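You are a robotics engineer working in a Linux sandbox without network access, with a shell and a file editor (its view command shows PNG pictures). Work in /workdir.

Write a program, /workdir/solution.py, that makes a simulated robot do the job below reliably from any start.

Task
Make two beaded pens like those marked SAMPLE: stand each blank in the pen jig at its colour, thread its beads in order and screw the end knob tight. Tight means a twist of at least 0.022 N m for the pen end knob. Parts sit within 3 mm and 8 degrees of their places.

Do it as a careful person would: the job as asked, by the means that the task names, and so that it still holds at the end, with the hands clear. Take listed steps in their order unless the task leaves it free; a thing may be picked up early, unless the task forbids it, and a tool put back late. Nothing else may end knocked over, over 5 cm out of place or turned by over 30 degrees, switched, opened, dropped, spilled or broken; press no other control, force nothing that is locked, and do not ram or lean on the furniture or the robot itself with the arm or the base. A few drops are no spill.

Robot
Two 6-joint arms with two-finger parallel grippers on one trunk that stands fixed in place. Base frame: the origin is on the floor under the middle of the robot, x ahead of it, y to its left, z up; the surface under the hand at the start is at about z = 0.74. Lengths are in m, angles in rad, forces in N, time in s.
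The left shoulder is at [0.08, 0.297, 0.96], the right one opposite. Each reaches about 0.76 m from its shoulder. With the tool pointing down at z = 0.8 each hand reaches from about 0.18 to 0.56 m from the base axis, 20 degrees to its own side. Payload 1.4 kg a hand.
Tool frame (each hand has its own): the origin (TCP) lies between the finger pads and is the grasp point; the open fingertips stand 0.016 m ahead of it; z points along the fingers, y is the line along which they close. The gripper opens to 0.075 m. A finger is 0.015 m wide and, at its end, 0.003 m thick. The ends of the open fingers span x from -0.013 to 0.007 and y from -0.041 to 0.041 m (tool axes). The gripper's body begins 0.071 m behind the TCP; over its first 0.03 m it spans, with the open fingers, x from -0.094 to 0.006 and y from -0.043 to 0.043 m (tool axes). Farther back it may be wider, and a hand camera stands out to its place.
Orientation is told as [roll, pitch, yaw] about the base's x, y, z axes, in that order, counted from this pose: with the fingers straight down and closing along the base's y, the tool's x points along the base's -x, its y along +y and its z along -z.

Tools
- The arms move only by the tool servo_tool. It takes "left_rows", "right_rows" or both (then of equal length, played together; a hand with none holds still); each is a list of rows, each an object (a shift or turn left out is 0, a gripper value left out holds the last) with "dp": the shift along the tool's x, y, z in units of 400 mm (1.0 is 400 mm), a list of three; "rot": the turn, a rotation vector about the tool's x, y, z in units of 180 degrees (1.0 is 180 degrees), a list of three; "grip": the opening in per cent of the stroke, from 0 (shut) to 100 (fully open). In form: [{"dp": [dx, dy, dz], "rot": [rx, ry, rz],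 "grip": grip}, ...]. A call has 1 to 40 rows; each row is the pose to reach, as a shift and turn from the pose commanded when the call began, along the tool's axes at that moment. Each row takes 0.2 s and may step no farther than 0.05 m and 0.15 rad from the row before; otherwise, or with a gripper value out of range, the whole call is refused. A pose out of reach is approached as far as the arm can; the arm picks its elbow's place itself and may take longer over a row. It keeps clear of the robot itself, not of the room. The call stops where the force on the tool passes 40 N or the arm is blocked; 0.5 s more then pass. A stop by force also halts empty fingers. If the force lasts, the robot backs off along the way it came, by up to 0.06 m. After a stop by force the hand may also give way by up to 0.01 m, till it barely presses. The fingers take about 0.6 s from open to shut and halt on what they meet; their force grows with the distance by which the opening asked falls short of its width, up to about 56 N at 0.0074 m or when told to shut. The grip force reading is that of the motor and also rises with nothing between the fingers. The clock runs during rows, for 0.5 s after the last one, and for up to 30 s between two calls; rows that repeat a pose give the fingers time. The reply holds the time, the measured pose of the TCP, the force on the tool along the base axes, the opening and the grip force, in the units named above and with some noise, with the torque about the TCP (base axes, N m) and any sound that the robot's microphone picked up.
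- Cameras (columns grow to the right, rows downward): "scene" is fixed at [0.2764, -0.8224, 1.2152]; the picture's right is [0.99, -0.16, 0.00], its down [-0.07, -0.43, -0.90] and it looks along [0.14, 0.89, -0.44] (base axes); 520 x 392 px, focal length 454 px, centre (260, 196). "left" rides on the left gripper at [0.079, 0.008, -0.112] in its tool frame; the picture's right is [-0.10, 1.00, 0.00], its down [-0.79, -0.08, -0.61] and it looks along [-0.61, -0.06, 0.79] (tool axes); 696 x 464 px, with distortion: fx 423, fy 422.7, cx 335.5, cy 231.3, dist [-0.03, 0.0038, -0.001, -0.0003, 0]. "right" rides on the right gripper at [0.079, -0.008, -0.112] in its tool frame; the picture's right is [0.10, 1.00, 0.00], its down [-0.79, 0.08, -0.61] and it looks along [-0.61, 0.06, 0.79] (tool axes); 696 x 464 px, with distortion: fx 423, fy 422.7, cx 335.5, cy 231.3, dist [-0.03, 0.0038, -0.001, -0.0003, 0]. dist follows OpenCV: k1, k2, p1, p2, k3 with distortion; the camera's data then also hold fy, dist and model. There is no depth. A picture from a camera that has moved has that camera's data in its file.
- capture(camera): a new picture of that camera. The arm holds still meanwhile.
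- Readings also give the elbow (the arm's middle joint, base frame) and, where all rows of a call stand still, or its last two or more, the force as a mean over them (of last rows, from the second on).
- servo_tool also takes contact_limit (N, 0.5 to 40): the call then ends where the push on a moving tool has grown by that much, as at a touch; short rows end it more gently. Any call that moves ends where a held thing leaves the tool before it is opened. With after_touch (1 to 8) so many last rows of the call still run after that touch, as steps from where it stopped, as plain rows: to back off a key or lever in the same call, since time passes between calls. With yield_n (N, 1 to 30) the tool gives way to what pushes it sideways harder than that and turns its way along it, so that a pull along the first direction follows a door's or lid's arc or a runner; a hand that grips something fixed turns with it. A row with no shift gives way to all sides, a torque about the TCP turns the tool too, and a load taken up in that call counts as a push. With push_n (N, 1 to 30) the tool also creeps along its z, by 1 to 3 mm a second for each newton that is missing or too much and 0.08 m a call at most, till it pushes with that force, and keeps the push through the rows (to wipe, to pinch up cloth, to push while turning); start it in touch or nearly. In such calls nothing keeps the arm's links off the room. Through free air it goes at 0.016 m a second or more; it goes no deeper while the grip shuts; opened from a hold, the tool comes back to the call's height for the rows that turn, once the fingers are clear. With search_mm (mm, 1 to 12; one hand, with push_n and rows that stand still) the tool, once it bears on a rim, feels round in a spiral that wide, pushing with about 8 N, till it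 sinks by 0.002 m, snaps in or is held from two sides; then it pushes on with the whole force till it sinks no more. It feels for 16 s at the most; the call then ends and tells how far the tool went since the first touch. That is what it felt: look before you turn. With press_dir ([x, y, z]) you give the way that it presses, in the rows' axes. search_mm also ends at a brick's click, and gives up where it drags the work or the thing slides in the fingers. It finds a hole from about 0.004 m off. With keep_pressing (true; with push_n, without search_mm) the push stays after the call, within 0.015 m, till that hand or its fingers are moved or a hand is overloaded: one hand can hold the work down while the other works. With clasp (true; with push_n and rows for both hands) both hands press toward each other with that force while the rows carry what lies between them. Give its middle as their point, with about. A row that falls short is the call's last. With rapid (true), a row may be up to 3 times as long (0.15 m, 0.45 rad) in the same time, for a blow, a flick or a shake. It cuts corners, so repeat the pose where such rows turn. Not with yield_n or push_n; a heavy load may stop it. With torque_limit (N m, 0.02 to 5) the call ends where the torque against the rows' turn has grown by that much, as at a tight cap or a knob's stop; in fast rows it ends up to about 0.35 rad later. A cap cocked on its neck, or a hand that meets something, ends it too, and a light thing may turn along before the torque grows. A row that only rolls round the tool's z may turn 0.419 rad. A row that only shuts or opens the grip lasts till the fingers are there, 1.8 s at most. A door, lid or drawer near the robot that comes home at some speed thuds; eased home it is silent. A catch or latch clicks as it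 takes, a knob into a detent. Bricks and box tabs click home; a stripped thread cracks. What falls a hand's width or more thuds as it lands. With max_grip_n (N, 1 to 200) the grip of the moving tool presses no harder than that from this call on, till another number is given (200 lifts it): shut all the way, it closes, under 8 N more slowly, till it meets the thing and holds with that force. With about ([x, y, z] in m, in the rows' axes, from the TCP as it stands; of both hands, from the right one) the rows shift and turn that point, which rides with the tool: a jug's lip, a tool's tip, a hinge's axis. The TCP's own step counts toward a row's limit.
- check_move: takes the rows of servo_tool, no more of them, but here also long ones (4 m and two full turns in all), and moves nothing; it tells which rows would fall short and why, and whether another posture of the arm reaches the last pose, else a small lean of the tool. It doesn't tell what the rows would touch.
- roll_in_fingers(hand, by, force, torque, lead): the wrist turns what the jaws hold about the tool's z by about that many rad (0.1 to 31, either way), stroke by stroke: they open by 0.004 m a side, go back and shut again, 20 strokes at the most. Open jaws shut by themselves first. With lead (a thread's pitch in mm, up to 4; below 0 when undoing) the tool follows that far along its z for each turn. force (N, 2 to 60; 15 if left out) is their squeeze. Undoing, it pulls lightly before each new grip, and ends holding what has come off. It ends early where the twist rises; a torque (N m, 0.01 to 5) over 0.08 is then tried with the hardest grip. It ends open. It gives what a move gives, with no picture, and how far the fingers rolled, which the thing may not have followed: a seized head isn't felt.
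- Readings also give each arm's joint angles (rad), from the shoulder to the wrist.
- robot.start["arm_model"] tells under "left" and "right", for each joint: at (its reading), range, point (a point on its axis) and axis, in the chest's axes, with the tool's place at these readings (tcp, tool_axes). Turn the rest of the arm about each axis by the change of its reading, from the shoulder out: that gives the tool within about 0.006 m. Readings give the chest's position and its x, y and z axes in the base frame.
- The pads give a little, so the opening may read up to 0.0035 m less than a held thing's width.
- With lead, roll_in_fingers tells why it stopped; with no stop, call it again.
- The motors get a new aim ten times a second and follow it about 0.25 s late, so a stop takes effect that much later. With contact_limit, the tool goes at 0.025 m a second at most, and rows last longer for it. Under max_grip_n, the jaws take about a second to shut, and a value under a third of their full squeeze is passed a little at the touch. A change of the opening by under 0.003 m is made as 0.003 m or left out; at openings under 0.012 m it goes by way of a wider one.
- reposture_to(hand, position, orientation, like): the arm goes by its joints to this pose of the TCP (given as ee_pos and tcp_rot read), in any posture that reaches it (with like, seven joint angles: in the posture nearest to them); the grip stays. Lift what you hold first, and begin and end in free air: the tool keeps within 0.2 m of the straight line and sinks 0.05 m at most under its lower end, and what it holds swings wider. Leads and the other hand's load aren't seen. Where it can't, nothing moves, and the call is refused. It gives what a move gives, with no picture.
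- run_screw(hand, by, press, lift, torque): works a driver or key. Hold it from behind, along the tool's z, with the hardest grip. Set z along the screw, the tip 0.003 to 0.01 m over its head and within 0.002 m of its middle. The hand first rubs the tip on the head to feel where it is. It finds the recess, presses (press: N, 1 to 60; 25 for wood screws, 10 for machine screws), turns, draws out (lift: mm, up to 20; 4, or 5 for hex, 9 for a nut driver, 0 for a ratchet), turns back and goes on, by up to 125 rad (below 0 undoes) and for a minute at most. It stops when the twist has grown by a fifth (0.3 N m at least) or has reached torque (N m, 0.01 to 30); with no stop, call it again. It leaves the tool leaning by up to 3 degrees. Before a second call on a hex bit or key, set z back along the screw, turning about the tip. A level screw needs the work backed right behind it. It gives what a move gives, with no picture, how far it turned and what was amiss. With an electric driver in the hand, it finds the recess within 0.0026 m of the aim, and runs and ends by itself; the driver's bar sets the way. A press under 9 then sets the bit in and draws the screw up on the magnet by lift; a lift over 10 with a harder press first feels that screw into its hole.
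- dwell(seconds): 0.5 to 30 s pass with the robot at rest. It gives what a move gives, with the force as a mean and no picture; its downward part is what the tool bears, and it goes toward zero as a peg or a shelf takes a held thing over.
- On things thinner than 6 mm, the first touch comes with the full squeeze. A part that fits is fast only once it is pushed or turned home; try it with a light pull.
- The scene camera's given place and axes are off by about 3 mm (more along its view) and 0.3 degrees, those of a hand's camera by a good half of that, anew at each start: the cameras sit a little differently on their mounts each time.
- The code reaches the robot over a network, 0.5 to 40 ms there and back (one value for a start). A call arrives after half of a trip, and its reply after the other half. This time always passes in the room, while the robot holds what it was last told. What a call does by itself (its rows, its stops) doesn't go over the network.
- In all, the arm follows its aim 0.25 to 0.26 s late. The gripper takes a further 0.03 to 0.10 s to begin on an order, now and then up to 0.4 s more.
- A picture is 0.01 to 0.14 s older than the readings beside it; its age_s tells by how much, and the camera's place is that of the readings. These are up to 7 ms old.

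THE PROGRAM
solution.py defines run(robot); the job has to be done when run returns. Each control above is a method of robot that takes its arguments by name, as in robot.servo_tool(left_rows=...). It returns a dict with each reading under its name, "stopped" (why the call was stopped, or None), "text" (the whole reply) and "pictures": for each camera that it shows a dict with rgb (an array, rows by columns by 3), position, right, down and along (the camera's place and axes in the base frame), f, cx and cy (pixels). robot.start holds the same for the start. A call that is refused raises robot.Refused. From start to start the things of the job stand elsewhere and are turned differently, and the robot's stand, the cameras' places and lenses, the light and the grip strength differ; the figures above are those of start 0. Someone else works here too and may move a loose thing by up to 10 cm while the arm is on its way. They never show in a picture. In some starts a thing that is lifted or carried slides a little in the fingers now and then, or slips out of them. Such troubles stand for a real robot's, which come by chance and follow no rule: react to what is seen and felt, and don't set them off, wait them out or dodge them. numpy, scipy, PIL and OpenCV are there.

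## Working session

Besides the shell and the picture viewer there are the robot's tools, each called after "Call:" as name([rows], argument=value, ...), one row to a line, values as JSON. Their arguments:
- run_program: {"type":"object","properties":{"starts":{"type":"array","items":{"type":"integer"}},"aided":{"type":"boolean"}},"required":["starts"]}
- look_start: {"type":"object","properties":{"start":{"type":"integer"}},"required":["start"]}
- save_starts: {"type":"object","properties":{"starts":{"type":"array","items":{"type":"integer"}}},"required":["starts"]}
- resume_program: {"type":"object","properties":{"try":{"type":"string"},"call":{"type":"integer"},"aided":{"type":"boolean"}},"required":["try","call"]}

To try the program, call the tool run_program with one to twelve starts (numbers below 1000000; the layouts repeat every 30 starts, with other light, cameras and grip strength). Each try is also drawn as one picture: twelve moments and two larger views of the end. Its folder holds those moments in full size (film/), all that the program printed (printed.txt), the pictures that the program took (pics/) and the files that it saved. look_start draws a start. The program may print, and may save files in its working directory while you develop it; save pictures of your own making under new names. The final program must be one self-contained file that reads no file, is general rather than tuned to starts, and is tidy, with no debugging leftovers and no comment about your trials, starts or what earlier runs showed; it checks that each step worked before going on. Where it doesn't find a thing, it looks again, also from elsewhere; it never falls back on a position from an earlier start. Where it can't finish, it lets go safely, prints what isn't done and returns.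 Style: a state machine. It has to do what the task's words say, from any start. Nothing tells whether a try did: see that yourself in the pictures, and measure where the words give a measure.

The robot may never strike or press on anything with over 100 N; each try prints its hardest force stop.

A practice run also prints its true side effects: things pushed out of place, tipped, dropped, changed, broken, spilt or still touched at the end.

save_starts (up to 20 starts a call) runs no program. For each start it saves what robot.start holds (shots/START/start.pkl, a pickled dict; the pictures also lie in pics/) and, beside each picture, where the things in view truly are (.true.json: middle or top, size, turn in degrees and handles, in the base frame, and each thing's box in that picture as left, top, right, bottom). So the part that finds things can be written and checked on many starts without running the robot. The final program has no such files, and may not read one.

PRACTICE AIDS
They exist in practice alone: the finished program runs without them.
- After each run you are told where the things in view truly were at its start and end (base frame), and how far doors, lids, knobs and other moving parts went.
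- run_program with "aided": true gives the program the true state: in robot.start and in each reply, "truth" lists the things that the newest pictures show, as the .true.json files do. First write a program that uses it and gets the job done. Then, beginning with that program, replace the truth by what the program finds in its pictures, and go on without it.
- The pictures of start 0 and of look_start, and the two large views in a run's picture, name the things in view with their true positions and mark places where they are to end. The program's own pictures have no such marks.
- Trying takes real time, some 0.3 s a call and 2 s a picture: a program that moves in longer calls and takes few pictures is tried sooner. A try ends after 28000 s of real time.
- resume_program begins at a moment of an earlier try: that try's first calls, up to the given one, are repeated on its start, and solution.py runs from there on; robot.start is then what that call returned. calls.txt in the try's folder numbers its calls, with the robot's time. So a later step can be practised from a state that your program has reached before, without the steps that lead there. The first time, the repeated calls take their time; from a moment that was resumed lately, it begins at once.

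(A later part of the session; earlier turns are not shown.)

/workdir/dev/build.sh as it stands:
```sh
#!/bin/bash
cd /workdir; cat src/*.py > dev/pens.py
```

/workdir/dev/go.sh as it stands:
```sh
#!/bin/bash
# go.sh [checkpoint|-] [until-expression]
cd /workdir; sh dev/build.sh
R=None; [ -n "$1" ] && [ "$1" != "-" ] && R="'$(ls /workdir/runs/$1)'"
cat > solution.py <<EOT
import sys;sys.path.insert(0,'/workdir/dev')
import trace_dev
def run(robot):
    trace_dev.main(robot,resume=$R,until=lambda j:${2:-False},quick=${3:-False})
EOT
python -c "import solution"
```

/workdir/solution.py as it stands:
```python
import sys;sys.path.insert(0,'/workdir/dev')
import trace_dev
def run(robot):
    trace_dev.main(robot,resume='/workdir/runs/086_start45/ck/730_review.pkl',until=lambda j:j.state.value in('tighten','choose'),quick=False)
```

```bash
cd /workdir; sh dev/go.sh 086_start45/ck/730_review.pkl "j.state.value in('tighten','choose')"; grep -n "def straighten" -A34 src/80_job.py
```

```text
311:    def straighten(self):
312-        """Squeeze a jammed bead back in line: one pad bears on the bead, the other on the part above it."""
313-        rig, scene, name = self.rig, self.scene, self.name
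314-        index, skew = max(self.jams[name].items(), key=lambda jam: norm(jam[1]))
315-        bead, centre = scene.pens[name][index], scene.middle(name, index)
316-        print(f'The {bead.name} of the {name} pen stands {norm(skew) / MM:.1f} mm off the rod.')
317-        self.squeezes[name] += 1
318-        top = index == len(scene.pens[name]) - 2        # lower down, nearly level pads keep off the beads farther up
319-        hand, R = self.planner.squeezing(name, centre, skew, (45 if top else 78) * DEG)
320-        deeper = (0.007 * ahead(R) - 0.003 * UP) * (not top)
321-        entry = 0.02 * UP - BACK_OFF * ahead(R)
322-        self.park(rig.other(hand))
323-        self.go(hand, holding(centre + entry, R), 0.04)
324-        self.exits[hand] = entry
325-        shifts = list(sight_stack(scene, name, rig.look(hand.name)).values())
326-        if not shifts:
327-            raise Setback(f'the {name} pen is not seen between the fingers')
328-        centre = centre + np.median(shifts, 0) + skew / 2 + deeper
329-        rig.glide(hand, holding(centre + 0.008 * UP, R), step=0.006)
330-        rig.settle(hand, holding(centre, R), 0.001, 0.006, 3)
331-        rig.relax(hand)
332-        rig.grip(hand, 0, max_grip_n=60)
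333-        for _ in range(5):      # the bead gives way slowly
334-            gap = hand.gap
335-            rig.note(rig.robot.dwell(seconds=15))
336-            if hand.gap > gap - 0.15 * MM:
337-                break
338-        rig.grip(hand, 0.04)
339-        return State.REVIEW
340-
341-    def tighten(self):
342-        """One hand holds the barrel while the other turns the knob, stroke by stroke, till the twist ends two strokes."""
343-        rig, scene, name = self.rig, self.scene, self.name
344-        hand, pitch, first, last, hold = self.planner.screwing(name)
345-        self.park(hand)
```

Call:
resume_program(try="086_start45", call=730, aided=true)

```text
start 45: the program ran to its end; ended at 979 s after 64 calls; force stops 0; side effects: none; picture: runs/098_start45/film.png
truly, at the start (base frame, m): pink pen blank middle [0.651, 0.131, 0.827], turned -74.0 degrees; cream ball bead middle [0.533, -0.099, 0.748], turned -9.0 degrees; gold spacer bead middle [0.386, -0.283, 0.752], turned -91.0 degrees; red book bead middle [0.554, 0.204, 0.751], turned 157.0 degrees; gold spacer bead middle [0.626, -0.025, 0.744], turned -12.0 degrees; pink ball bead middle [0.317, 0.021, 0.748], turned 30.0 degrees; teal pen blank middle [0.635, 0.189, 0.827], turned -74.0 degrees; purple cube bead middle [0.516, 0.192, 0.755], turned -166.0 degrees; yellow daisy bead middle [0.434, -0.284, 0.753], turned -91.0 degrees; white barrel bead middle [0.375, -0.001, 0.75], turned 53.0 degrees; gold spacer bead middle [0.388, -0.191, 0.752], turned -91.0 degrees; green ball bead middle [0.652, 0.031, 0.748], turned -92.0 degrees; pen end knob middle [0.495, 0.302, 0.756], turned 147.0 degrees; pen end knob middle [0.458, 0.202, 0.756], turned -90.0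 degrees; orange cube bead middle [0.387, -0.237, 0.755], turned -91.0 degrees; blue ball bead middle [0.458, 0.294, 0.756], turned -90.0 degrees
truly, at the end (base frame, m): pink pen blank middle [0.499, 0.046, 0.828], turned -95.0 degrees; cream ball bead middle [0.499, 0.045, 0.842], turned -47.0 degrees; gold spacer bead middle [0.5, 0.045, 0.854], turned 178.0 degrees; red book bead middle [0.5, 0.045, 0.869], turned 47.0 degrees; gold spacer bead middle [0.498, -0.026, 0.884], turned -9.0 degrees; pink ball bead middle [0.501, 0.046, 0.896], turned -173.0 degrees; teal pen blank middle [0.498, -0.026, 0.828], turned -58.0 degrees; purple cube bead middle [0.498, -0.026, 0.841], turned 140.0 degrees; yellow daisy bead middle [0.498, -0.025, 0.854], turned -57.0 degrees; white barrel bead middle [0.498, -0.026, 0.869], turned 45.0 degrees; gold spacer bead middle [0.5, 0.046, 0.884], turned 171.0 degrees; green ball bead middle [0.497, -0.026, 0.896], turned -98.0 degrees; pen end knob middle [0.495, 0.302, 0.756], turned 146.0 degrees; pen end knob middle [0.501, 0.046, 0.916], turned -109.0 degrees; bead board middle [0.481, 0.225, 0.746], turned -90.0 degrees; pen blank holder middle [0.639, 0.16, 0.76], turned -74.0 degrees

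SUM calls 794 t 979 real 363 pens {'pink': 6, 'teal': 5} tight set() setbacks []
```

```bash
cd /workdir; cp dev/sol_089.py solution.py; grep -v -E "find_loose|TEXT|==" runs/098_start45/log.txt | cut -c1-170 | head -50; grep max_grip runs/098_start45/moves.txt | cut -c1-200
```

```text
   742 find_skews n4 0:0.4 1:1.1 3:0.5 4:4.8 worst [-3.5 -3.3] true 4:[-0.2 -5.8]
The pink ball of the pink pen stands 4.8 mm off the rod.
   748 settle n2 miss[ 0.3  0.9 -0.2]
   750 grip 16.5 F50.5 z896.6
   dwell 0.0162 0.0749
   dwell 0.0162 0.0749
   766 find_skews n4 0:0.0 1:0.8 3:0.0 4:3.6 worst [ 2.8 -2.3] true 4:[ 1.6 -3.2]
The pink ball of the pink pen stands 3.6 mm off the rod.
   774 settle n2 miss[ 0.1 -0.9 -1.1]
   776 grip 16.8 F51.1 z895.3
   dwell 0.0749 0.0162
   dwell 0.0749 0.0162
   794 find_skews n4 0:0.8 1:0.5 3:0.6 4:0.4 worst [-0.8  0. ] true 1:[ 0.4 -1. ]
Not done: the pink pen is not screwed tight.
Not done: the teal pen lacks end knob.
750 l 1 t857.4 grip [497.2  39.7 896.6] lag [ 0.9 -5.3  1.4] dq [0.03, 0.14, 0.06, -1.2, -1.26, 1.34] gap16.5 F [1.2, -0.8, -0.3] {'max_grip_n': 60}
776 r 1 t923.9 grip [503.8  36.8 895.3] lag [ 4.5 -5.1  0.4] dq [-0.15, -0.1, -0.01, -0.01, 1.53, -2.32] gap16.8 F [-0.9, 0.3, 0.3] {'max_grip_n': 60}
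```

```bash
cd /workdir && sh dev/build.sh; python dev/lint.py dev/pens.py | head -5; diff dev/pens.py dev/sol_089.py | head -300; wc -l dev/pens.py
```

```text
unused def __matmul__
long lines 0 139
[(1253, 'def footprint(solids, grow):'), (1384, '_, saturation, brightness = np.median(top[footprint([face], 0)], 0)'), (1452, 'known = footprint(self.tall_solids() + self.boards + [s for part in self.parts for s in part.solids], 0.008)'), (1462, 'wood = WOOD.likeness(mosaic(views, HOLDER_TOP)) * ~footprint(self.fixtures, 0.008)'), (2121, "print(f'{self.state.value}: {trouble}')"), (2375, "print(f'The {bead.name} of the {name} pen stands {norm(skew) / MM:.1f} mm off the rod.')"), (2493, "print(f'Not done: the {name} blank does not stand in the jig.')"), (2496, "print(f'Not done: the {name} pen ' + (f'lacks {missing}.' if missing else 'is not screwed tight.'))"), (2498, "print(f'Not done: a bead of the {name} pen sits askew.')"), (2500, "print(f'Not done: the {name} pen does not show all of its beads.')"), (2502, "print(f'The {name} pen is done.')")]
1828c1828
<     def squeezing(self, name, centre, way, pitch):
---
>     def squeezing(self, name, centre, way):
1830c1830
<         space = Space(self.scene.tall_solids(name))
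---
>         space, pitch = Space(self.scene.tall_solids(name)), 45 * DEG
1980,2027c1980,2007
< def sight_stack(scene, name, view):
<     """How far from their places a picture shows the coloured parts of a pen, by the heights at which they belong."""
<     parts = [(stub(BLANKS[name]), scene.on_axis(name, STANDING))]
<     parts += [(kind, scene.middle(name, index)) for index, kind in enumerate(scene.pens[name]) if kind.colour is not WHITE]
<     shown = {}
<     for kind, point in parts:
<         patches = patches_of(kind, point, [view], scene.tall_solids(name), margin=0.014)
<         fit = patches and track(patches, Pose(point, NO_TURN), 0.01, (0, 0, 1.0 * kind.square), 0.06, across(view, point))
<         if fit and fit.quality > 0.55:
<             shown[(point + kind.middle)[2]] = fit.pose.p - point
<     return shown
< 
< 
< def stands_full(scene, name, shown):
<     """Whether a sighting has a pen's highest coloured bead as far over the lowest part as the full row of beads puts it."""
<     top = max(scene.middle(name, index)[2] for index, kind in enumerate(scene.pens[name]) if kind.colour is not WHITE)
<     return len(shown) >= 3 and max(shown) > top - MM and (shown[min(shown)] - shown[max(shown)])[2] < 0.004
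< 
< 
< def line_through(shown, side):
<     """The nearly upright line that suits most parts of a sighting, as a function from a height to its shift."""
<     heights, shifts = np.array(list(shown)), np.array(list(shown.values()))
<     leans, asides = (grid.reshape(-1, 1) for grid in np.meshgrid(np.linspace(-0.06, 0.06, 25), np.linspace(-8, 8, 161) * MM))
<     misses = shifts @ side - asides - leans * (heights - heights.mean())
<     best = (np.log1p((misses / MM) ** 2) + 50 * leans ** 2).sum(1).argmin()
<     rise = np.median(shifts - np.outer(shifts @ side, side), 0)
<     return lambda height: rise + (asides[best] + leans[best] * (height - heights.mean())) * side
< 
< 
< def find_skews(scene, name, sightings):
<     """How far the round beads of a pen stand off its axis, by their places in the stack, from their edges in all pictures."""
<     asides, rises = np.linspace(-10, 10, 81) * MM, np.linspace(-1.5, 1.5, 5) * MM
<     skews = np.array([(x, y, 0) for x in asides for y in asides])
<     rounds = {index: dataclasses.replace(kind, colour=ANY_COLOUR, bores=())
<               for index, kind in enumerate(scene.pens[name][:-1]) if not kind.square}
<     votes = collections.defaultdict(list)
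<     for view, shown in sightings:
<         if len(shown) < 3:
<             continue
<         side = unit(np.cross(scene.holes[name] - view.camera.p, UP))
<         line = line_through(shown, side)
<         for index, kind in rounds.items():
<             point = scene.middle(name, index) + line(scene.middle(name, index)[2])
<             places = np.array([point + aside * side + rise * UP for aside in asides for rise in rises])
<             for patch in patches_of(kind, point, [view], scene.tall_solids(name), margin=0.014):
<                 scores = patch.match(places, np.tile(NO_TURN, (len(places), 1, 1)))[0].reshape(len(asides), -1).max(1)
<                 votes[index].append(np.interp(skews @ side, asides, ndimage.gaussian_filter1d(scores, 2)))
<     return {index: skews[(sum(each) - 20 * norm(skews)).argmax()] for index, each in votes.items() if len(each) >= 2}
---
> def off_line(heights, offsets):
>     """How far each of these offsets lies from the nearly upright line that suits most of them."""
>     leans, shifts = (grid.reshape(-1, 1) for grid in np.meshgrid(np.linspace(-0.06, 0.06, 25), np.linspace(-8, 8, 161) * MM))
>     misses = offsets - shifts - leans * (heights - heights.mean())
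>     return misses[(np.log1p((misses / MM) ** 2) + 50 * leans ** 2).sum(1).argmin()]
> 
> 
> def find_skews(scene, name, views):
>     """How far the round beads of a pen stand off its axis, by their places in the stack; only of those that show twice."""
>     parts = {-1: (stub(BLANKS[name]), scene.on_axis(name, STANDING))}
>     parts.update((index, (kind, scene.middle(name, index))) for index, kind in enumerate(scene.pens[name]))
>     sightings = collections.defaultdict(list)
>     for view in views:
>         side, shown = unit(np.cross(scene.holes[name] - view.camera.p, UP)), {}
>         for index, (kind, point) in parts.items():
>             patches = patches_of(kind, point, [view], scene.tall_solids(name), margin=0.014)
>             fit = patches and track(patches, Pose(point, NO_TURN), 0.01, (0, 0, 1.0 * kind.square), 0.06, across(view, point))
>             if fit and fit.quality > 0.55:
>                 shown[index] = (point + kind.middle)[2], side @ (fit.pose.p - point)
>         if len(shown) >= 4:
>             for index, miss in zip(shown, off_line(*np.transpose(list(shown.values())))):
>                 sightings[index].append(np.r_[side, miss])
>     skews = {}
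>     for index, kind in enumerate(scene.pens[name][:-1]):
>         if len(sightings[index]) >= 2 and not kind.square:
>             sides, misses = np.split(np.array(sightings[index]), [3], axis=1)
>             skews[index] = np.linalg.solve(sides.T @ sides + 0.1 * np.eye(3), sides.T @ misses[:, 0])
>     return skews
2355c2335
<         """Before the knob is tightened and after, see from the side that no bead is missing or jammed off the rod's axis."""
---
>         """Before the knob is tightened and after, see from the side that no bead is jammed off the rod's axis."""
2358,2362c2338
<         sightings = [(view, sight_stack(scene, name, view)) for view in views]
<         self.jams[name] = {}
<         if not any(stands_full(scene, name, shown) for _, shown in sightings):
<             raise Setback(f'the beads of the {name} pen do not fill its rod')
<         self.jams[name] = {index: skew for index, skew in find_skews(scene, name, sightings).items() if norm(skew) > PLAY}
---
>         self.jams[name] = {index: skew for index, skew in find_skews(scene, name, views).items() if norm(skew) > PLAY}
2377,2379c2353
<         top = index == len(scene.pens[name]) - 2        # lower down, nearly level pads keep off the beads farther up
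<         hand, R = self.planner.squeezing(name, centre, skew, (45 if top else 78) * DEG)
<         deeper = (0.007 * ahead(R) - 0.003 * UP) * (not top)
---
>         hand, R = self.planner.squeezing(name, centre, skew)
2384,2387c2358,2359
<         shifts = list(sight_stack(scene, name, rig.look(hand.name)).values())
<         if not shifts:
<             raise Setback(f'the {name} pen is not seen between the fingers')
<         centre = centre + np.median(shifts, 0) + skew / 2 + deeper
---
>         view = rig.look(hand.name)
>         centre = find_marks([bead], centre, [view], free=across(view, centre), reach=0.011).pose.p
2391,2396c2363,2364
<         rig.grip(hand, 0, max_grip_n=60)
<         for _ in range(5):      # the bead gives way slowly
<             gap = hand.gap
<             rig.note(rig.robot.dwell(seconds=15))
<             if hand.gap > gap - 0.15 * MM:
<                 break
---
>         rig.grip(hand, 0, max_grip_n=40)
>         rig.note(rig.robot.dwell(seconds=2))
2499,2500d2466
<             elif name not in self.finished:
<                 print(f'Not done: the {name} pen does not show all of its beads.')
2793 dev/pens.py
```

```bash
cd /workdir && sed -n 2040,2510p dev/pens.py
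```

```text
                for kind in [beyond] + marks] for view in views]

    def doubt(positions, rotations):
        goes_on = np.mean([np.maximum(own[0].match(positions, rotations)[0], 0) for own in patches], 0)
        return 0.4 * goes_on + 0.0006 / reach * np.log1p((norm(positions - tip) / (3 * MM)) ** 2 / 2)

    guesses = [pose for high in np.arange(-rise, rise + MM, 2 * MM) for pose in scatter(tip + high * UP, reach, MM)]
    pose = fit_pose([patch for own in patches for patch in own[1:]], guesses, np.diag([MM, MM, min(rise, MM)]), doubt=doubt).pose
    score, seen = np.mean([patch.match(pose.p[None], pose.R[None]) for patch in patches[-1][1:]], 0)
    return pose.p, score[0] / max(seen[0], 0.35)


def find_marks(marks, point, views, in_front=(), free=np.eye(3), reach=0.007):
    """Fit upright shapes that share one origin near a point; in_front are the corners of what may hide them."""
    prior = Pose(point, NO_TURN)
    patches = []
    for view in views:
        hidden = view.cover(1) | view.mask(in_front, 2)
        patches += [Patch(view, prior, kind, hidden, max(reach, 0.007) + 0.004) for kind in marks]
    return track(patches, prior, reach, trust=0.0006 / reach, free=free)

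# ---------------------------------------------------------------- the job

PATIENCE = 5            # setbacks of one step before its pen is given up
SQUEEZE = 18.0
ROD_SLOPES = (-8, 3, 14, 26)        # degrees, at which the rod's tip is best watched
NUDGES = np.array([0, 0, 1.2, -1.2, 2.4, -2.4]) * MM        # how far ahead of the rod to aim, one try after the other
PLAY = 1.5 * MM         # a bead that stands farther off the rod's axis is jammed
TWIST = 0.045           # N m at which a stroke on the knob ends; tight is 0.022


class State(enum.Enum):
    SURVEY = 'survey'
    CHOOSE = 'choose'
    INSPECT = 'inspect'
    SEARCH = 'search'
    PICK = 'pick'
    SET_DOWN = 'set_down'
    STAND = 'stand'
    THREAD = 'thread'
    START_KNOB = 'start_knob'
    TEST_KNOB = 'test_knob'
    REVIEW = 'review'
    STRAIGHTEN = 'straighten'
    TIGHTEN = 'tighten'
    RECOVER = 'recover'
    FINISH = 'finish'
    DONE = 'done'


class Job:
    """The state machine. Each state is a method that returns the next state or raises a Setback."""

    def __init__(self, robot):
        self.rig = Rig(robot)
        self.scene = Scene()
        self.planner = Planner(self.rig, self.scene)
        self.state = State.SURVEY
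        self.recipes = {}       # what each sample bears, from the collar up
        self.tight = set()
        self.finished = set()   # the tight pens that have had their last review
        self.jams = {}          # for each reviewed pen, how far its jammed beads stand off the rod
        self.squeezes = collections.Counter()
        self.setbacks = collections.Counter()
        self.step = None        # the pen in work, and how many parts it has; -1 before its blank stands
        self.part = None        # the loose part that is to be picked
        self.hand = None
        self.held = None        # the part in that hand: its pose in tool axes, the end that goes first at -z
        self.facing = None      # the tool's axes for bringing it to the jig
        self.exits = {}         # the shift that takes a hand out of a narrow place
        self.tours = 0
        self.searched = False   # the nooks have been looked into since the last survey
        self.errands = []       # parts that have to be moved away from the jig while it is empty, each with its step
        self.retried = False    # the held part has had its second go at the jig
        self.misses = 0         # how often the held knob has missed the thread
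        self.seated = None      # the tool's pose with the held knob on the rod, while the pen may hang on it

    def advance(self):
        try:
            self.state = getattr(self, self.state.value)()
        except (Setback, self.rig.robot.Refused) as trouble:
            print(f'{self.state.value}: {trouble}')
            self.setbacks[self.step] += 1
            hopeless = self.setbacks[self.step] > PATIENCE + 2 or self.setbacks[None] >= PATIENCE
            self.state = State.FINISH if hopeless else State.RECOVER

    # ------------------------------------------------------------ states

    def survey(self):
        """Look the table over with both hands; the first time, also calibrate and read the samples."""
        rig, scene = self.rig, self.scene
        views = self.tour()
        if not self.recipes:
            calibrate(rig.hands, views)
            scene.find_fixtures(views)
        scene.find_loose(views)
        self.searched = False
        if not self.recipes:
            self.recipes = {name: scene.read_sample(name, self.look_at(origin + 0.075 * UP, (10, 22), (0.2, 0.25, 0.3)) + views)
                            + [KNOB] for name, origin in scene.samples.items()}
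        steps = {kind: (name, recipe.index(kind)) for name, recipe in self.recipes.items() for kind in recipe}
        self.errands = [(part, steps[part.kind]) for part in scene.parts
                        if not scene.pens and part.kind in steps and self.setbacks[steps[part.kind]] < 2
                        and self.planner.hemmed_in(part, steps[part.kind][0], self.recipes)]
        return State.CHOOSE

    def choose(self):
        """After the errands both blanks come first, then all beads, then the knobs."""
        self.part = None
        if self.errands:
            self.part, self.step = self.errands.pop()
            return State.INSPECT
        steps = [(name, self.scene.progress(name)) for name in BLANKS if name not in self.finished]
        steps = [step for step in steps if self.setbacks[step] < PATIENCE]
        if not steps:
            return State.FINISH

        def urgency(step):
            left = len(self.recipes[step[0]]) - step[1]
            return step[1] >= 0, left <= 1, self.setbacks[step], left

        self.step = min(steps, key=urgency)
        return State.REVIEW if self.step[1] == len(self.recipes[self.step[0]]) else State.INSPECT

    def inspect(self):
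        """Look closely at the likeliest part till one proves to be of the wanted kind."""
        scene, kind = self.scene, self.wanted
        group = LOOKALIKES if kind in LOOKALIKES else (kind,)
        guesses = [part for part in scene.parts if part.kind is kind or part.kind in group and not part.checked]
        if not guesses:
            if self.setbacks[self.step] and not (self.searched or kind.blank):
                return State.SEARCH
            raise Setback(f'no {kind.name} is in view')
        guess = max(guesses, key=lambda part: (part.kind is kind, part is self.part,
                                               part.quality + 0.5 * ((part.kind in PALE) == (kind in PALE))))
        focus, views = guess.pose.p + 0.02 * UP * (kind.blank and guess.upright), []
        for count in (2, 4):
            views = self.look_at(focus, (40, 28, 55, 70, 82), (0.17, 0.2, 0.24, 0.3), count, views)
            fits = [scene.locate_blank(guess, views)] if kind.blank else [scene.locate(k, guess.pose.p, views) for k in group]
            found = sorted(filter(None, fits), key=lambda part: -part.claim - 0.1 * (part.kind is guess.kind))
            if found and found[0].upright and all(rival.claim < found[0].claim - 0.2 for rival in found[1:]):
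                break
        scene.parts.remove(guess)
        if not found:
            if guess.quality > 1.0:
                raise Setback(f'the {guess.kind.name} is no longer where it was')
            return State.INSPECT
        self.part = found[0]
        self.part.checked = True
        scene.parts.append(self.part)
        if self.part.kind is not kind:
            return State.INSPECT
        errand = not (kind.blank or self.name in scene.pens)
        return State.CHOOSE if errand and not self.planner.hemmed_in(self.part, self.name, self.recipes) else State.PICK

    def search(self):
        """Look for the wanted part on and around the blocks, till it shows clearly."""
        scene, kind, found = self.scene, self.wanted, []
        for places in scene.nooks(kind):
            with contextlib.suppress(NoView):
                views = self.look_at(places.mean(0), (55, 40, 70, 82), (0.2, 0.24, 0.3))
                found += distinct(scene.locate(kind, place, views) for place in places)
            if any(part.quality > 1.25 for part in found):
                break
        scene.parts += distinct(found)
        self.searched = True
        return State.INSPECT

    def pick(self):
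        rig, scene, part = self.rig, self.scene, self.part
        grasp, entry = self.approach(part)
        hand = self.hand = grasp.hand
        hold = Pose(np.zeros(3), part.pose.R).inverse() @ grasp.pose
        views = [rig.look(hand.name)]
        solids, height = scene.tall_solids(part), scene.seat(part)[2]
        self.exits[hand] = entry
        rig.settle(hand, (follow_loose(part, views, solids, height) @ hold).shifted(0.022 * UP), 0.0015, 0.008, 1)
        views.append(rig.look(hand.name))
        part.pose = follow_loose(part, views, solids, height)
        rise = 0.0
        for _ in range(3):
            for _ in range(3):
                goal = rig.settle(hand, (part.pose @ hold).shifted(rise * UP), 0.0008, 0.012, 4)
                views.append(rig.look(hand.name))
                aimed, part.pose = part.pose, follow_loose(part, views, solids, height)
                if norm(part.pose.p - aimed.p) < 0.002:
                    break
            surplus = (hand.pose.apply(GRIP) - goal.apply(GRIP))[2]
            if surplus > 0.0012:
                rig.glide(hand, hand.aim.shifted(-surplus * UP), step=0.002)
            rig.relax(hand)
            rig.grip(hand, 0, max_grip_n=SQUEEZE)
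            excess = hand.gap + 0.8 * MM - grasp.width
            outward = (hand.pose.local(part.pose.p) - hold.inverse().p)[::2].max() * (not part.kind.blank)
            if abs(excess) < 0.0018 and outward < 0.0045 + 0.5 * rise + 0.0005 * self.setbacks[self.step]:
                break
            rig.grip(hand, grasp.gap)
            rise += 0.002 * (excess > 0.0018)       # something low was caught as well
            views.clear()
        else:
            raise Setback(f'the fingers did not close on the {part.kind.name} as expected')
        scene.parts.remove(part)
        seat = squared_up(part.kind, hand.pose.inverse() @ part.pose)
        self.take(Part(part.kind, Pose(seat.p, seat.R @ rot_x(math.pi * (grasp.end > 0)))))
        self.exits[hand] = lift_of(part) * UP
        self.withdraw(hand)
        self.retried, self.misses = False, 0
        self.check_hold([rig.look(hand.name)])
        return self.onward()

    def set_down(self):
        """Rest the held part on the table, to be grasped anew."""
        rig, hand = self.rig, self.hand
        pose, placed = self.planner.set_down(hand, self.held, self.name)
        self.park(rig.other(hand))
        self.go(hand, pose.shifted(0.04 * UP))
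        rig.settle(hand, pose.shifted(0.007 * UP), 0.002, tries=2)
        self.exits[hand] = 0.05 * UP
        rig.glide(hand, hand.aim.shifted(-0.009 * UP), step=0.002)
        self.let_go()
        self.scene.parts.append(placed)
        self.setbacks[self.step] += 0.5
        return State.CHOOSE

    def stand(self):
        """Stand the held blank in the jig."""
        rig, scene, hand, name = self.rig, self.scene, self.hand, self.name
        hole = scene.holes[name]
        depth = JIG_TOP - STANDING - BLANK_FOOT
        posts = self.bring(hole, depth, hole + 0.035 * UP, (25, 38))
        for height in (0.01, 0.007, 0.007):
            rig.settle(hand, self.hover(hole, height), 0.001, tries=4)
            side = self.watch(posts)[1]
            hole = find_marks([RINGS[name]], scene.holes[name], [side], [self.outline], across(side, hole)).pose.p
            if norm((self.foot - hole)[:2]) < 0.002 and angle_between(hand.pose.R @ self.held.axis, UP) < 2.5 * DEG:
                break
        self.exits[hand] = 0.07 * UP
        rig.glide(hand, self.sunk(hole, depth + 0.003), step=0.004, contact_limit=22)
        if hole[2] - self.foot[2] < depth - 0.015:
            raise Setback(f'the {name} blank did not go into the jig')
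        scene.pens[name] = []
        self.exits[hand] = -BACK_OFF * ahead(self.facing) + 0.01 * UP
        self.let_go()
        return self.check_pen()

    def thread(self):
        """Put the held bead on the rod, take it well down and let it slide the rest of the way."""
        rig, hand = self.rig, self.hand
        tip = self.scene.on_axis(self.name, TIP)
        posts = self.bring(tip, self.descent, tip, ROD_SLOPES)
        for attempt, nudge in enumerate(NUDGES):
            if attempt % 2:
                any(posts)      # watch from another side, if there is one
            tip = self.line_up(self.find_rod(tip, posts), posts, nudge * ahead(self.facing))
            if rig.glide(hand, self.sunk(tip, 0.0075), step=0.002):
                raise Setback(f'the {hand.name} hand was stopped at the rod')
            seen, quality = self.see_tip(tip, self.watch(posts, threaded=True), 0.005)
            if quality > 0.4 and tip[2] - self.foot[2] > 0.004 and norm((self.foot - seen)[:2]) < 0.0022:
                break
            rig.glide(hand, self.hover(tip, 0.022), step=0.005)
        else:
            raise Setback(f'the {self.held.kind.name} does not go on the rod')
        self.exits[hand] = 0.05 * UP
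        rig.glide(hand, self.sunk(tip, self.descent), step=0.004)
        self.scene.pens[self.name].append(self.held.kind)
        self.exits[hand] = -BACK_OFF * ahead(self.facing) + 0.01 * UP
        self.let_go()
        return self.check_pen()

    def start_knob(self):
        """Set the held knob on the rod and give it a first turn."""
        rig, hand = self.rig, self.hand
        tip = self.scene.on_axis(self.name, TIP)
        posts = self.bring(tip, self.descent, tip, ROD_SLOPES)
        self.ease_on(self.find_rod(tip, posts), posts, NUDGES[self.misses % len(NUDGES)] * ahead(self.facing))
        rig.glide(hand, self.seated, step=0.002)
        self.park(rig.other(hand))
        centre = (hand.pose @ self.held.pose).p
        yaws = headings_from(hand, hand.aim, centre, Space(self.scene.tall_solids(self.name)), self.planner.resting(hand))
        rig.send({hand: [hand.joints_for(hand.aim.turned(rot_z(yaw), centre), 0) for yaw in yaws]})
        self.seated = hand.aim
        return State.TEST_KNOB

    def test_knob(self):
        """Lift the knob a little: if it has taken the thread, the pen comes along, and the knob can be let go."""
        rig, hand, beads = self.rig, self.hand, self.scene.pens[self.name]

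        def find_bead(*places):
            view = rig.look(hand.name)
            fits = [find_marks(beads[-1:], place, [view], [self.outline], across(view, place)) for place in places]
            return view, max(fits, key=lambda fit: fit.quality).pose.p

        rig.glide(hand, self.seated, step=0.002)
        low, (_, left) = hand.pose, find_bead(self.foot - (beads[-1].height / 2 + 0.004) * UP)
        for _ in range(6):
            if hand.pose.p[2] < low.p[2] + 0.006:
                rig.glide(hand, hand.aim.shifted(0.004 * UP), step=0.002)
        lifted = hand.pose.apply(low.local(left))
        view, seen = find_bead(lifted, left)
        from_lifted, from_left = norm(view.project(np.array([lifted, left])) - view.project(seen))
        if lifted[2] - left[2] > 0.004 and from_left < from_lifted:
            self.seated, self.misses = None, self.misses + 1
            if self.misses % len(NUDGES):
                return State.START_KNOB
            raise Setback('the knob does not take the thread')
        rig.glide(hand, self.seated, step=0.002)
        self.exits[hand], thuds = 0.035 * UP, rig.thuds
        beads.append(KNOB)
        self.let_go()
        if rig.thuds > thuds:
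            beads.pop()
            raise Setback('the knob fell off the rod')
        return State.CHOOSE

    def review(self):
        """Before the knob is tightened and after, see from the side that no bead is missing or jammed off the rod's axis."""
        scene, name = self.scene, self.name
        views = self.look_at(scene.on_axis(name, TIP - STACK / 2), (12, 25), (0.19, 0.23, 0.28), 4)
        sightings = [(view, sight_stack(scene, name, view)) for view in views]
        self.jams[name] = {}
        if not any(stands_full(scene, name, shown) for _, shown in sightings):
            raise Setback(f'the beads of the {name} pen do not fill its rod')
        self.jams[name] = {index: skew for index, skew in find_skews(scene, name, sightings).items() if norm(skew) > PLAY}
        if self.jams[name] and self.squeezes[name] < PATIENCE:
            return State.STRAIGHTEN
        if name not in self.tight:
            return State.TIGHTEN
        self.finished.add(name)
        return State.CHOOSE

    def straighten(self):
        """Squeeze a jammed bead back in line: one pad bears on the bead, the other on the part above it."""
        rig, scene, name = self.rig, self.scene, self.name
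        index, skew = max(self.jams[name].items(), key=lambda jam: norm(jam[1]))
        bead, centre = scene.pens[name][index], scene.middle(name, index)
        print(f'The {bead.name} of the {name} pen stands {norm(skew) / MM:.1f} mm off the rod.')
        self.squeezes[name] += 1
        top = index == len(scene.pens[name]) - 2        # lower down, nearly level pads keep off the beads farther up
        hand, R = self.planner.squeezing(name, centre, skew, (45 if top else 78) * DEG)
        deeper = (0.007 * ahead(R) - 0.003 * UP) * (not top)
        entry = 0.02 * UP - BACK_OFF * ahead(R)
        self.park(rig.other(hand))
        self.go(hand, holding(centre + entry, R), 0.04)
        self.exits[hand] = entry
        shifts = list(sight_stack(scene, name, rig.look(hand.name)).values())
        if not shifts:
            raise Setback(f'the {name} pen is not seen between the fingers')
        centre = centre + np.median(shifts, 0) + skew / 2 + deeper
        rig.glide(hand, holding(centre + 0.008 * UP, R), step=0.006)
        rig.settle(hand, holding(centre, R), 0.001, 0.006, 3)
        rig.relax(hand)
        rig.grip(hand, 0, max_grip_n=60)
        for _ in range(5):      # the bead gives way slowly
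            gap = hand.gap
            rig.note(rig.robot.dwell(seconds=15))
            if hand.gap > gap - 0.15 * MM:
                break
        rig.grip(hand, 0.04)
        return State.REVIEW

    def tighten(self):
        """One hand holds the barrel while the other turns the knob, stroke by stroke, till the twist ends two strokes."""
        rig, scene, name = self.rig, self.scene, self.name
        hand, pitch, first, last, hold = self.planner.screwing(name)
        self.park(hand)
        self.hold_barrel(rig.other(hand), hold)
        top = scene.pens[name][-2]
        marks = [lowered(top, 0.011 + top.height / 2), KNOB]
        centre = scene.on_axis(name, scene.stack_top(name, -1) + 0.011)
        centres = np.array([centre, centre])        # of the knob, as the hand finds it at the end and at the start of its stroke

        def arc(start, end, rise, aside=0.0):
            yaws = np.linspace(start, end, math.ceil(abs(end - start) / YAW_STEP) + 1)
            points = np.transpose([np.interp(yaws, (last, first), column) for column in centres.T])
            return [hand.reach(holding(point + [0, aside, rise], attitude(yaw, pitch))) for yaw, point in zip(yaws, points)]

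        def allowed(end):
            """The end of the stroke, drawn in to where the robot still lets the arms come."""
            paths = [arc(middle, end, rise, -0.006 * hand.side) for rise in (0, 0.03)]
            count = min(rig.playable(hand, path) for path in paths) - int(self.setbacks[self.step])
            return middle + (end - middle) * max(count - 1, 0) / (len(paths[0]) - 1)

        middle = (first + last) / 2
        self.go(hand, holding(centre + 0.03 * UP, attitude(middle, pitch)), 0.028)
        self.exits[hand] = 0.035 * UP
        first, last = allowed(first), allowed(last)
        if first - last < 0.4:
            raise Setback(f'no room to turn the knob of the {name} pen')
        points, sights = [], []
        for start, end in ((middle, last), (last, first)):
            if rig.send({hand: arc(start, end, 0.03) + arc(end, end, 0.02)}):
                raise Setback(f'the {hand.name} hand was stopped over the knob')
            view = rig.look(hand.name)
            fit = find_marks(marks, centre, [view], free=across(view, centre), reach=0.011)
            points.append(fit.pose.p if fit.quality > 0.5 else centre)
            sights.append(points[-1] - view.camera.p)
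        centres[:] = meeting(np.array(points), sights, centre)
        yaw, turned, stops = first, 0.0, 0
        while stops < 2:
            if turned > 24 * math.pi or rig.other(hand).gap < BLANKS[name].radius:
                raise Setback(f'the knob of the {name} pen does not get tight')
            rig.send({hand: arc(yaw, first, 0.005) + arc(first, first, 0.003) + arc(first, first, 0.001)})
            rig.grip(hand, 0, max_grip_n=SQUEEZE)
            if abs(hand.gap + 0.5 * MM - 2 * KNOB.radius) > 0.002:
                if hand.gap < 0.005 and not turned and self.setbacks[self.step]:
                    scene.pens[name].pop()
                rig.grip(hand, 0.028)
                raise Setback(f'the fingers did not close on the knob of the {name} pen')
            stopped = rig.send({hand: arc(first, last, 0.001)[1:]}, torque_limit=TWIST)
            yaw = first + wrap(heading(ahead(hand.aim.R)) - first)
            rig.grip(hand, 0.028)
            turned += max(first - yaw, 0.5)
            stops = stops + 1 if stopped and 'torque' in stopped and first - yaw < 0.7 * (first - last) else 0
        self.withdraw(hand)
        self.park(hand)
        rig.grip(rig.other(hand), 0.04)
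        self.tight.add(name)
        return State.REVIEW

    def recover(self):
        """Get the hands free, see what the pen in work still bears, and look the table over again."""
        rig = self.rig
        if self.held and self.hand.gap < 0.002:
            self.take(None)
        if self.seated:
            return State.TEST_KNOB
        for hand in rig.hands:
            if not (self.held and hand is self.hand) and hand.gap < 0.022:
                rig.grip(hand, 0.034)
        for hand in rig.hands:
            self.withdraw(hand)
        if self.held:
            spent, self.retried = self.retried, self.setbacks[self.step] > 2 or not self.held.kind.blank
            return State.SET_DOWN if spent else self.onward()
        if self.step and KNOB not in self.scene.pens.get(self.name, [KNOB]):
            self.take_stock()
        return State.SURVEY

    def finish(self):
        """Put down what is still held and take the hands away."""
        for _ in range(3):
            for hand in self.rig.hands:
                with contextlib.suppress(Setback, self.rig.robot.Refused):
                    if self.seated:
                        self.test_knob()
                    self.park(hand)
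                    if self.held and hand is self.hand:
                        self.set_down()
        return State.DONE

    def report(self):
        for name in BLANKS:
            if name not in self.scene.pens:
                print(f'Not done: the {name} blank does not stand in the jig.')
            elif name not in self.tight:
                missing = ', '.join(kind.name for kind in self.recipes[name][len(self.scene.pens[name]):])
                print(f'Not done: the {name} pen ' + (f'lacks {missing}.' if missing else 'is not screwed tight.'))
            elif self.jams.get(name):
                print(f'Not done: a bead of the {name} pen sits askew.')
            elif name not in self.finished:
                print(f'Not done: the {name} pen does not show all of its beads.')
            else:
                print(f'The {name} pen is done.')

    # ------------------------------------------------------------ moving

    @property
    def name(self):
        return self.step[0]

    @property
```

```bash
cd /workdir && cp dev/pens.py solution.py && cp solution.py dev/sol_099.py && cp -r src src_bak_099 && python -c "import ast;ast.parse(open('solution.py').read())" && grep -n "open(\|np.load\|pickle\|truth" solution.py
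```

```text
(no output)
```

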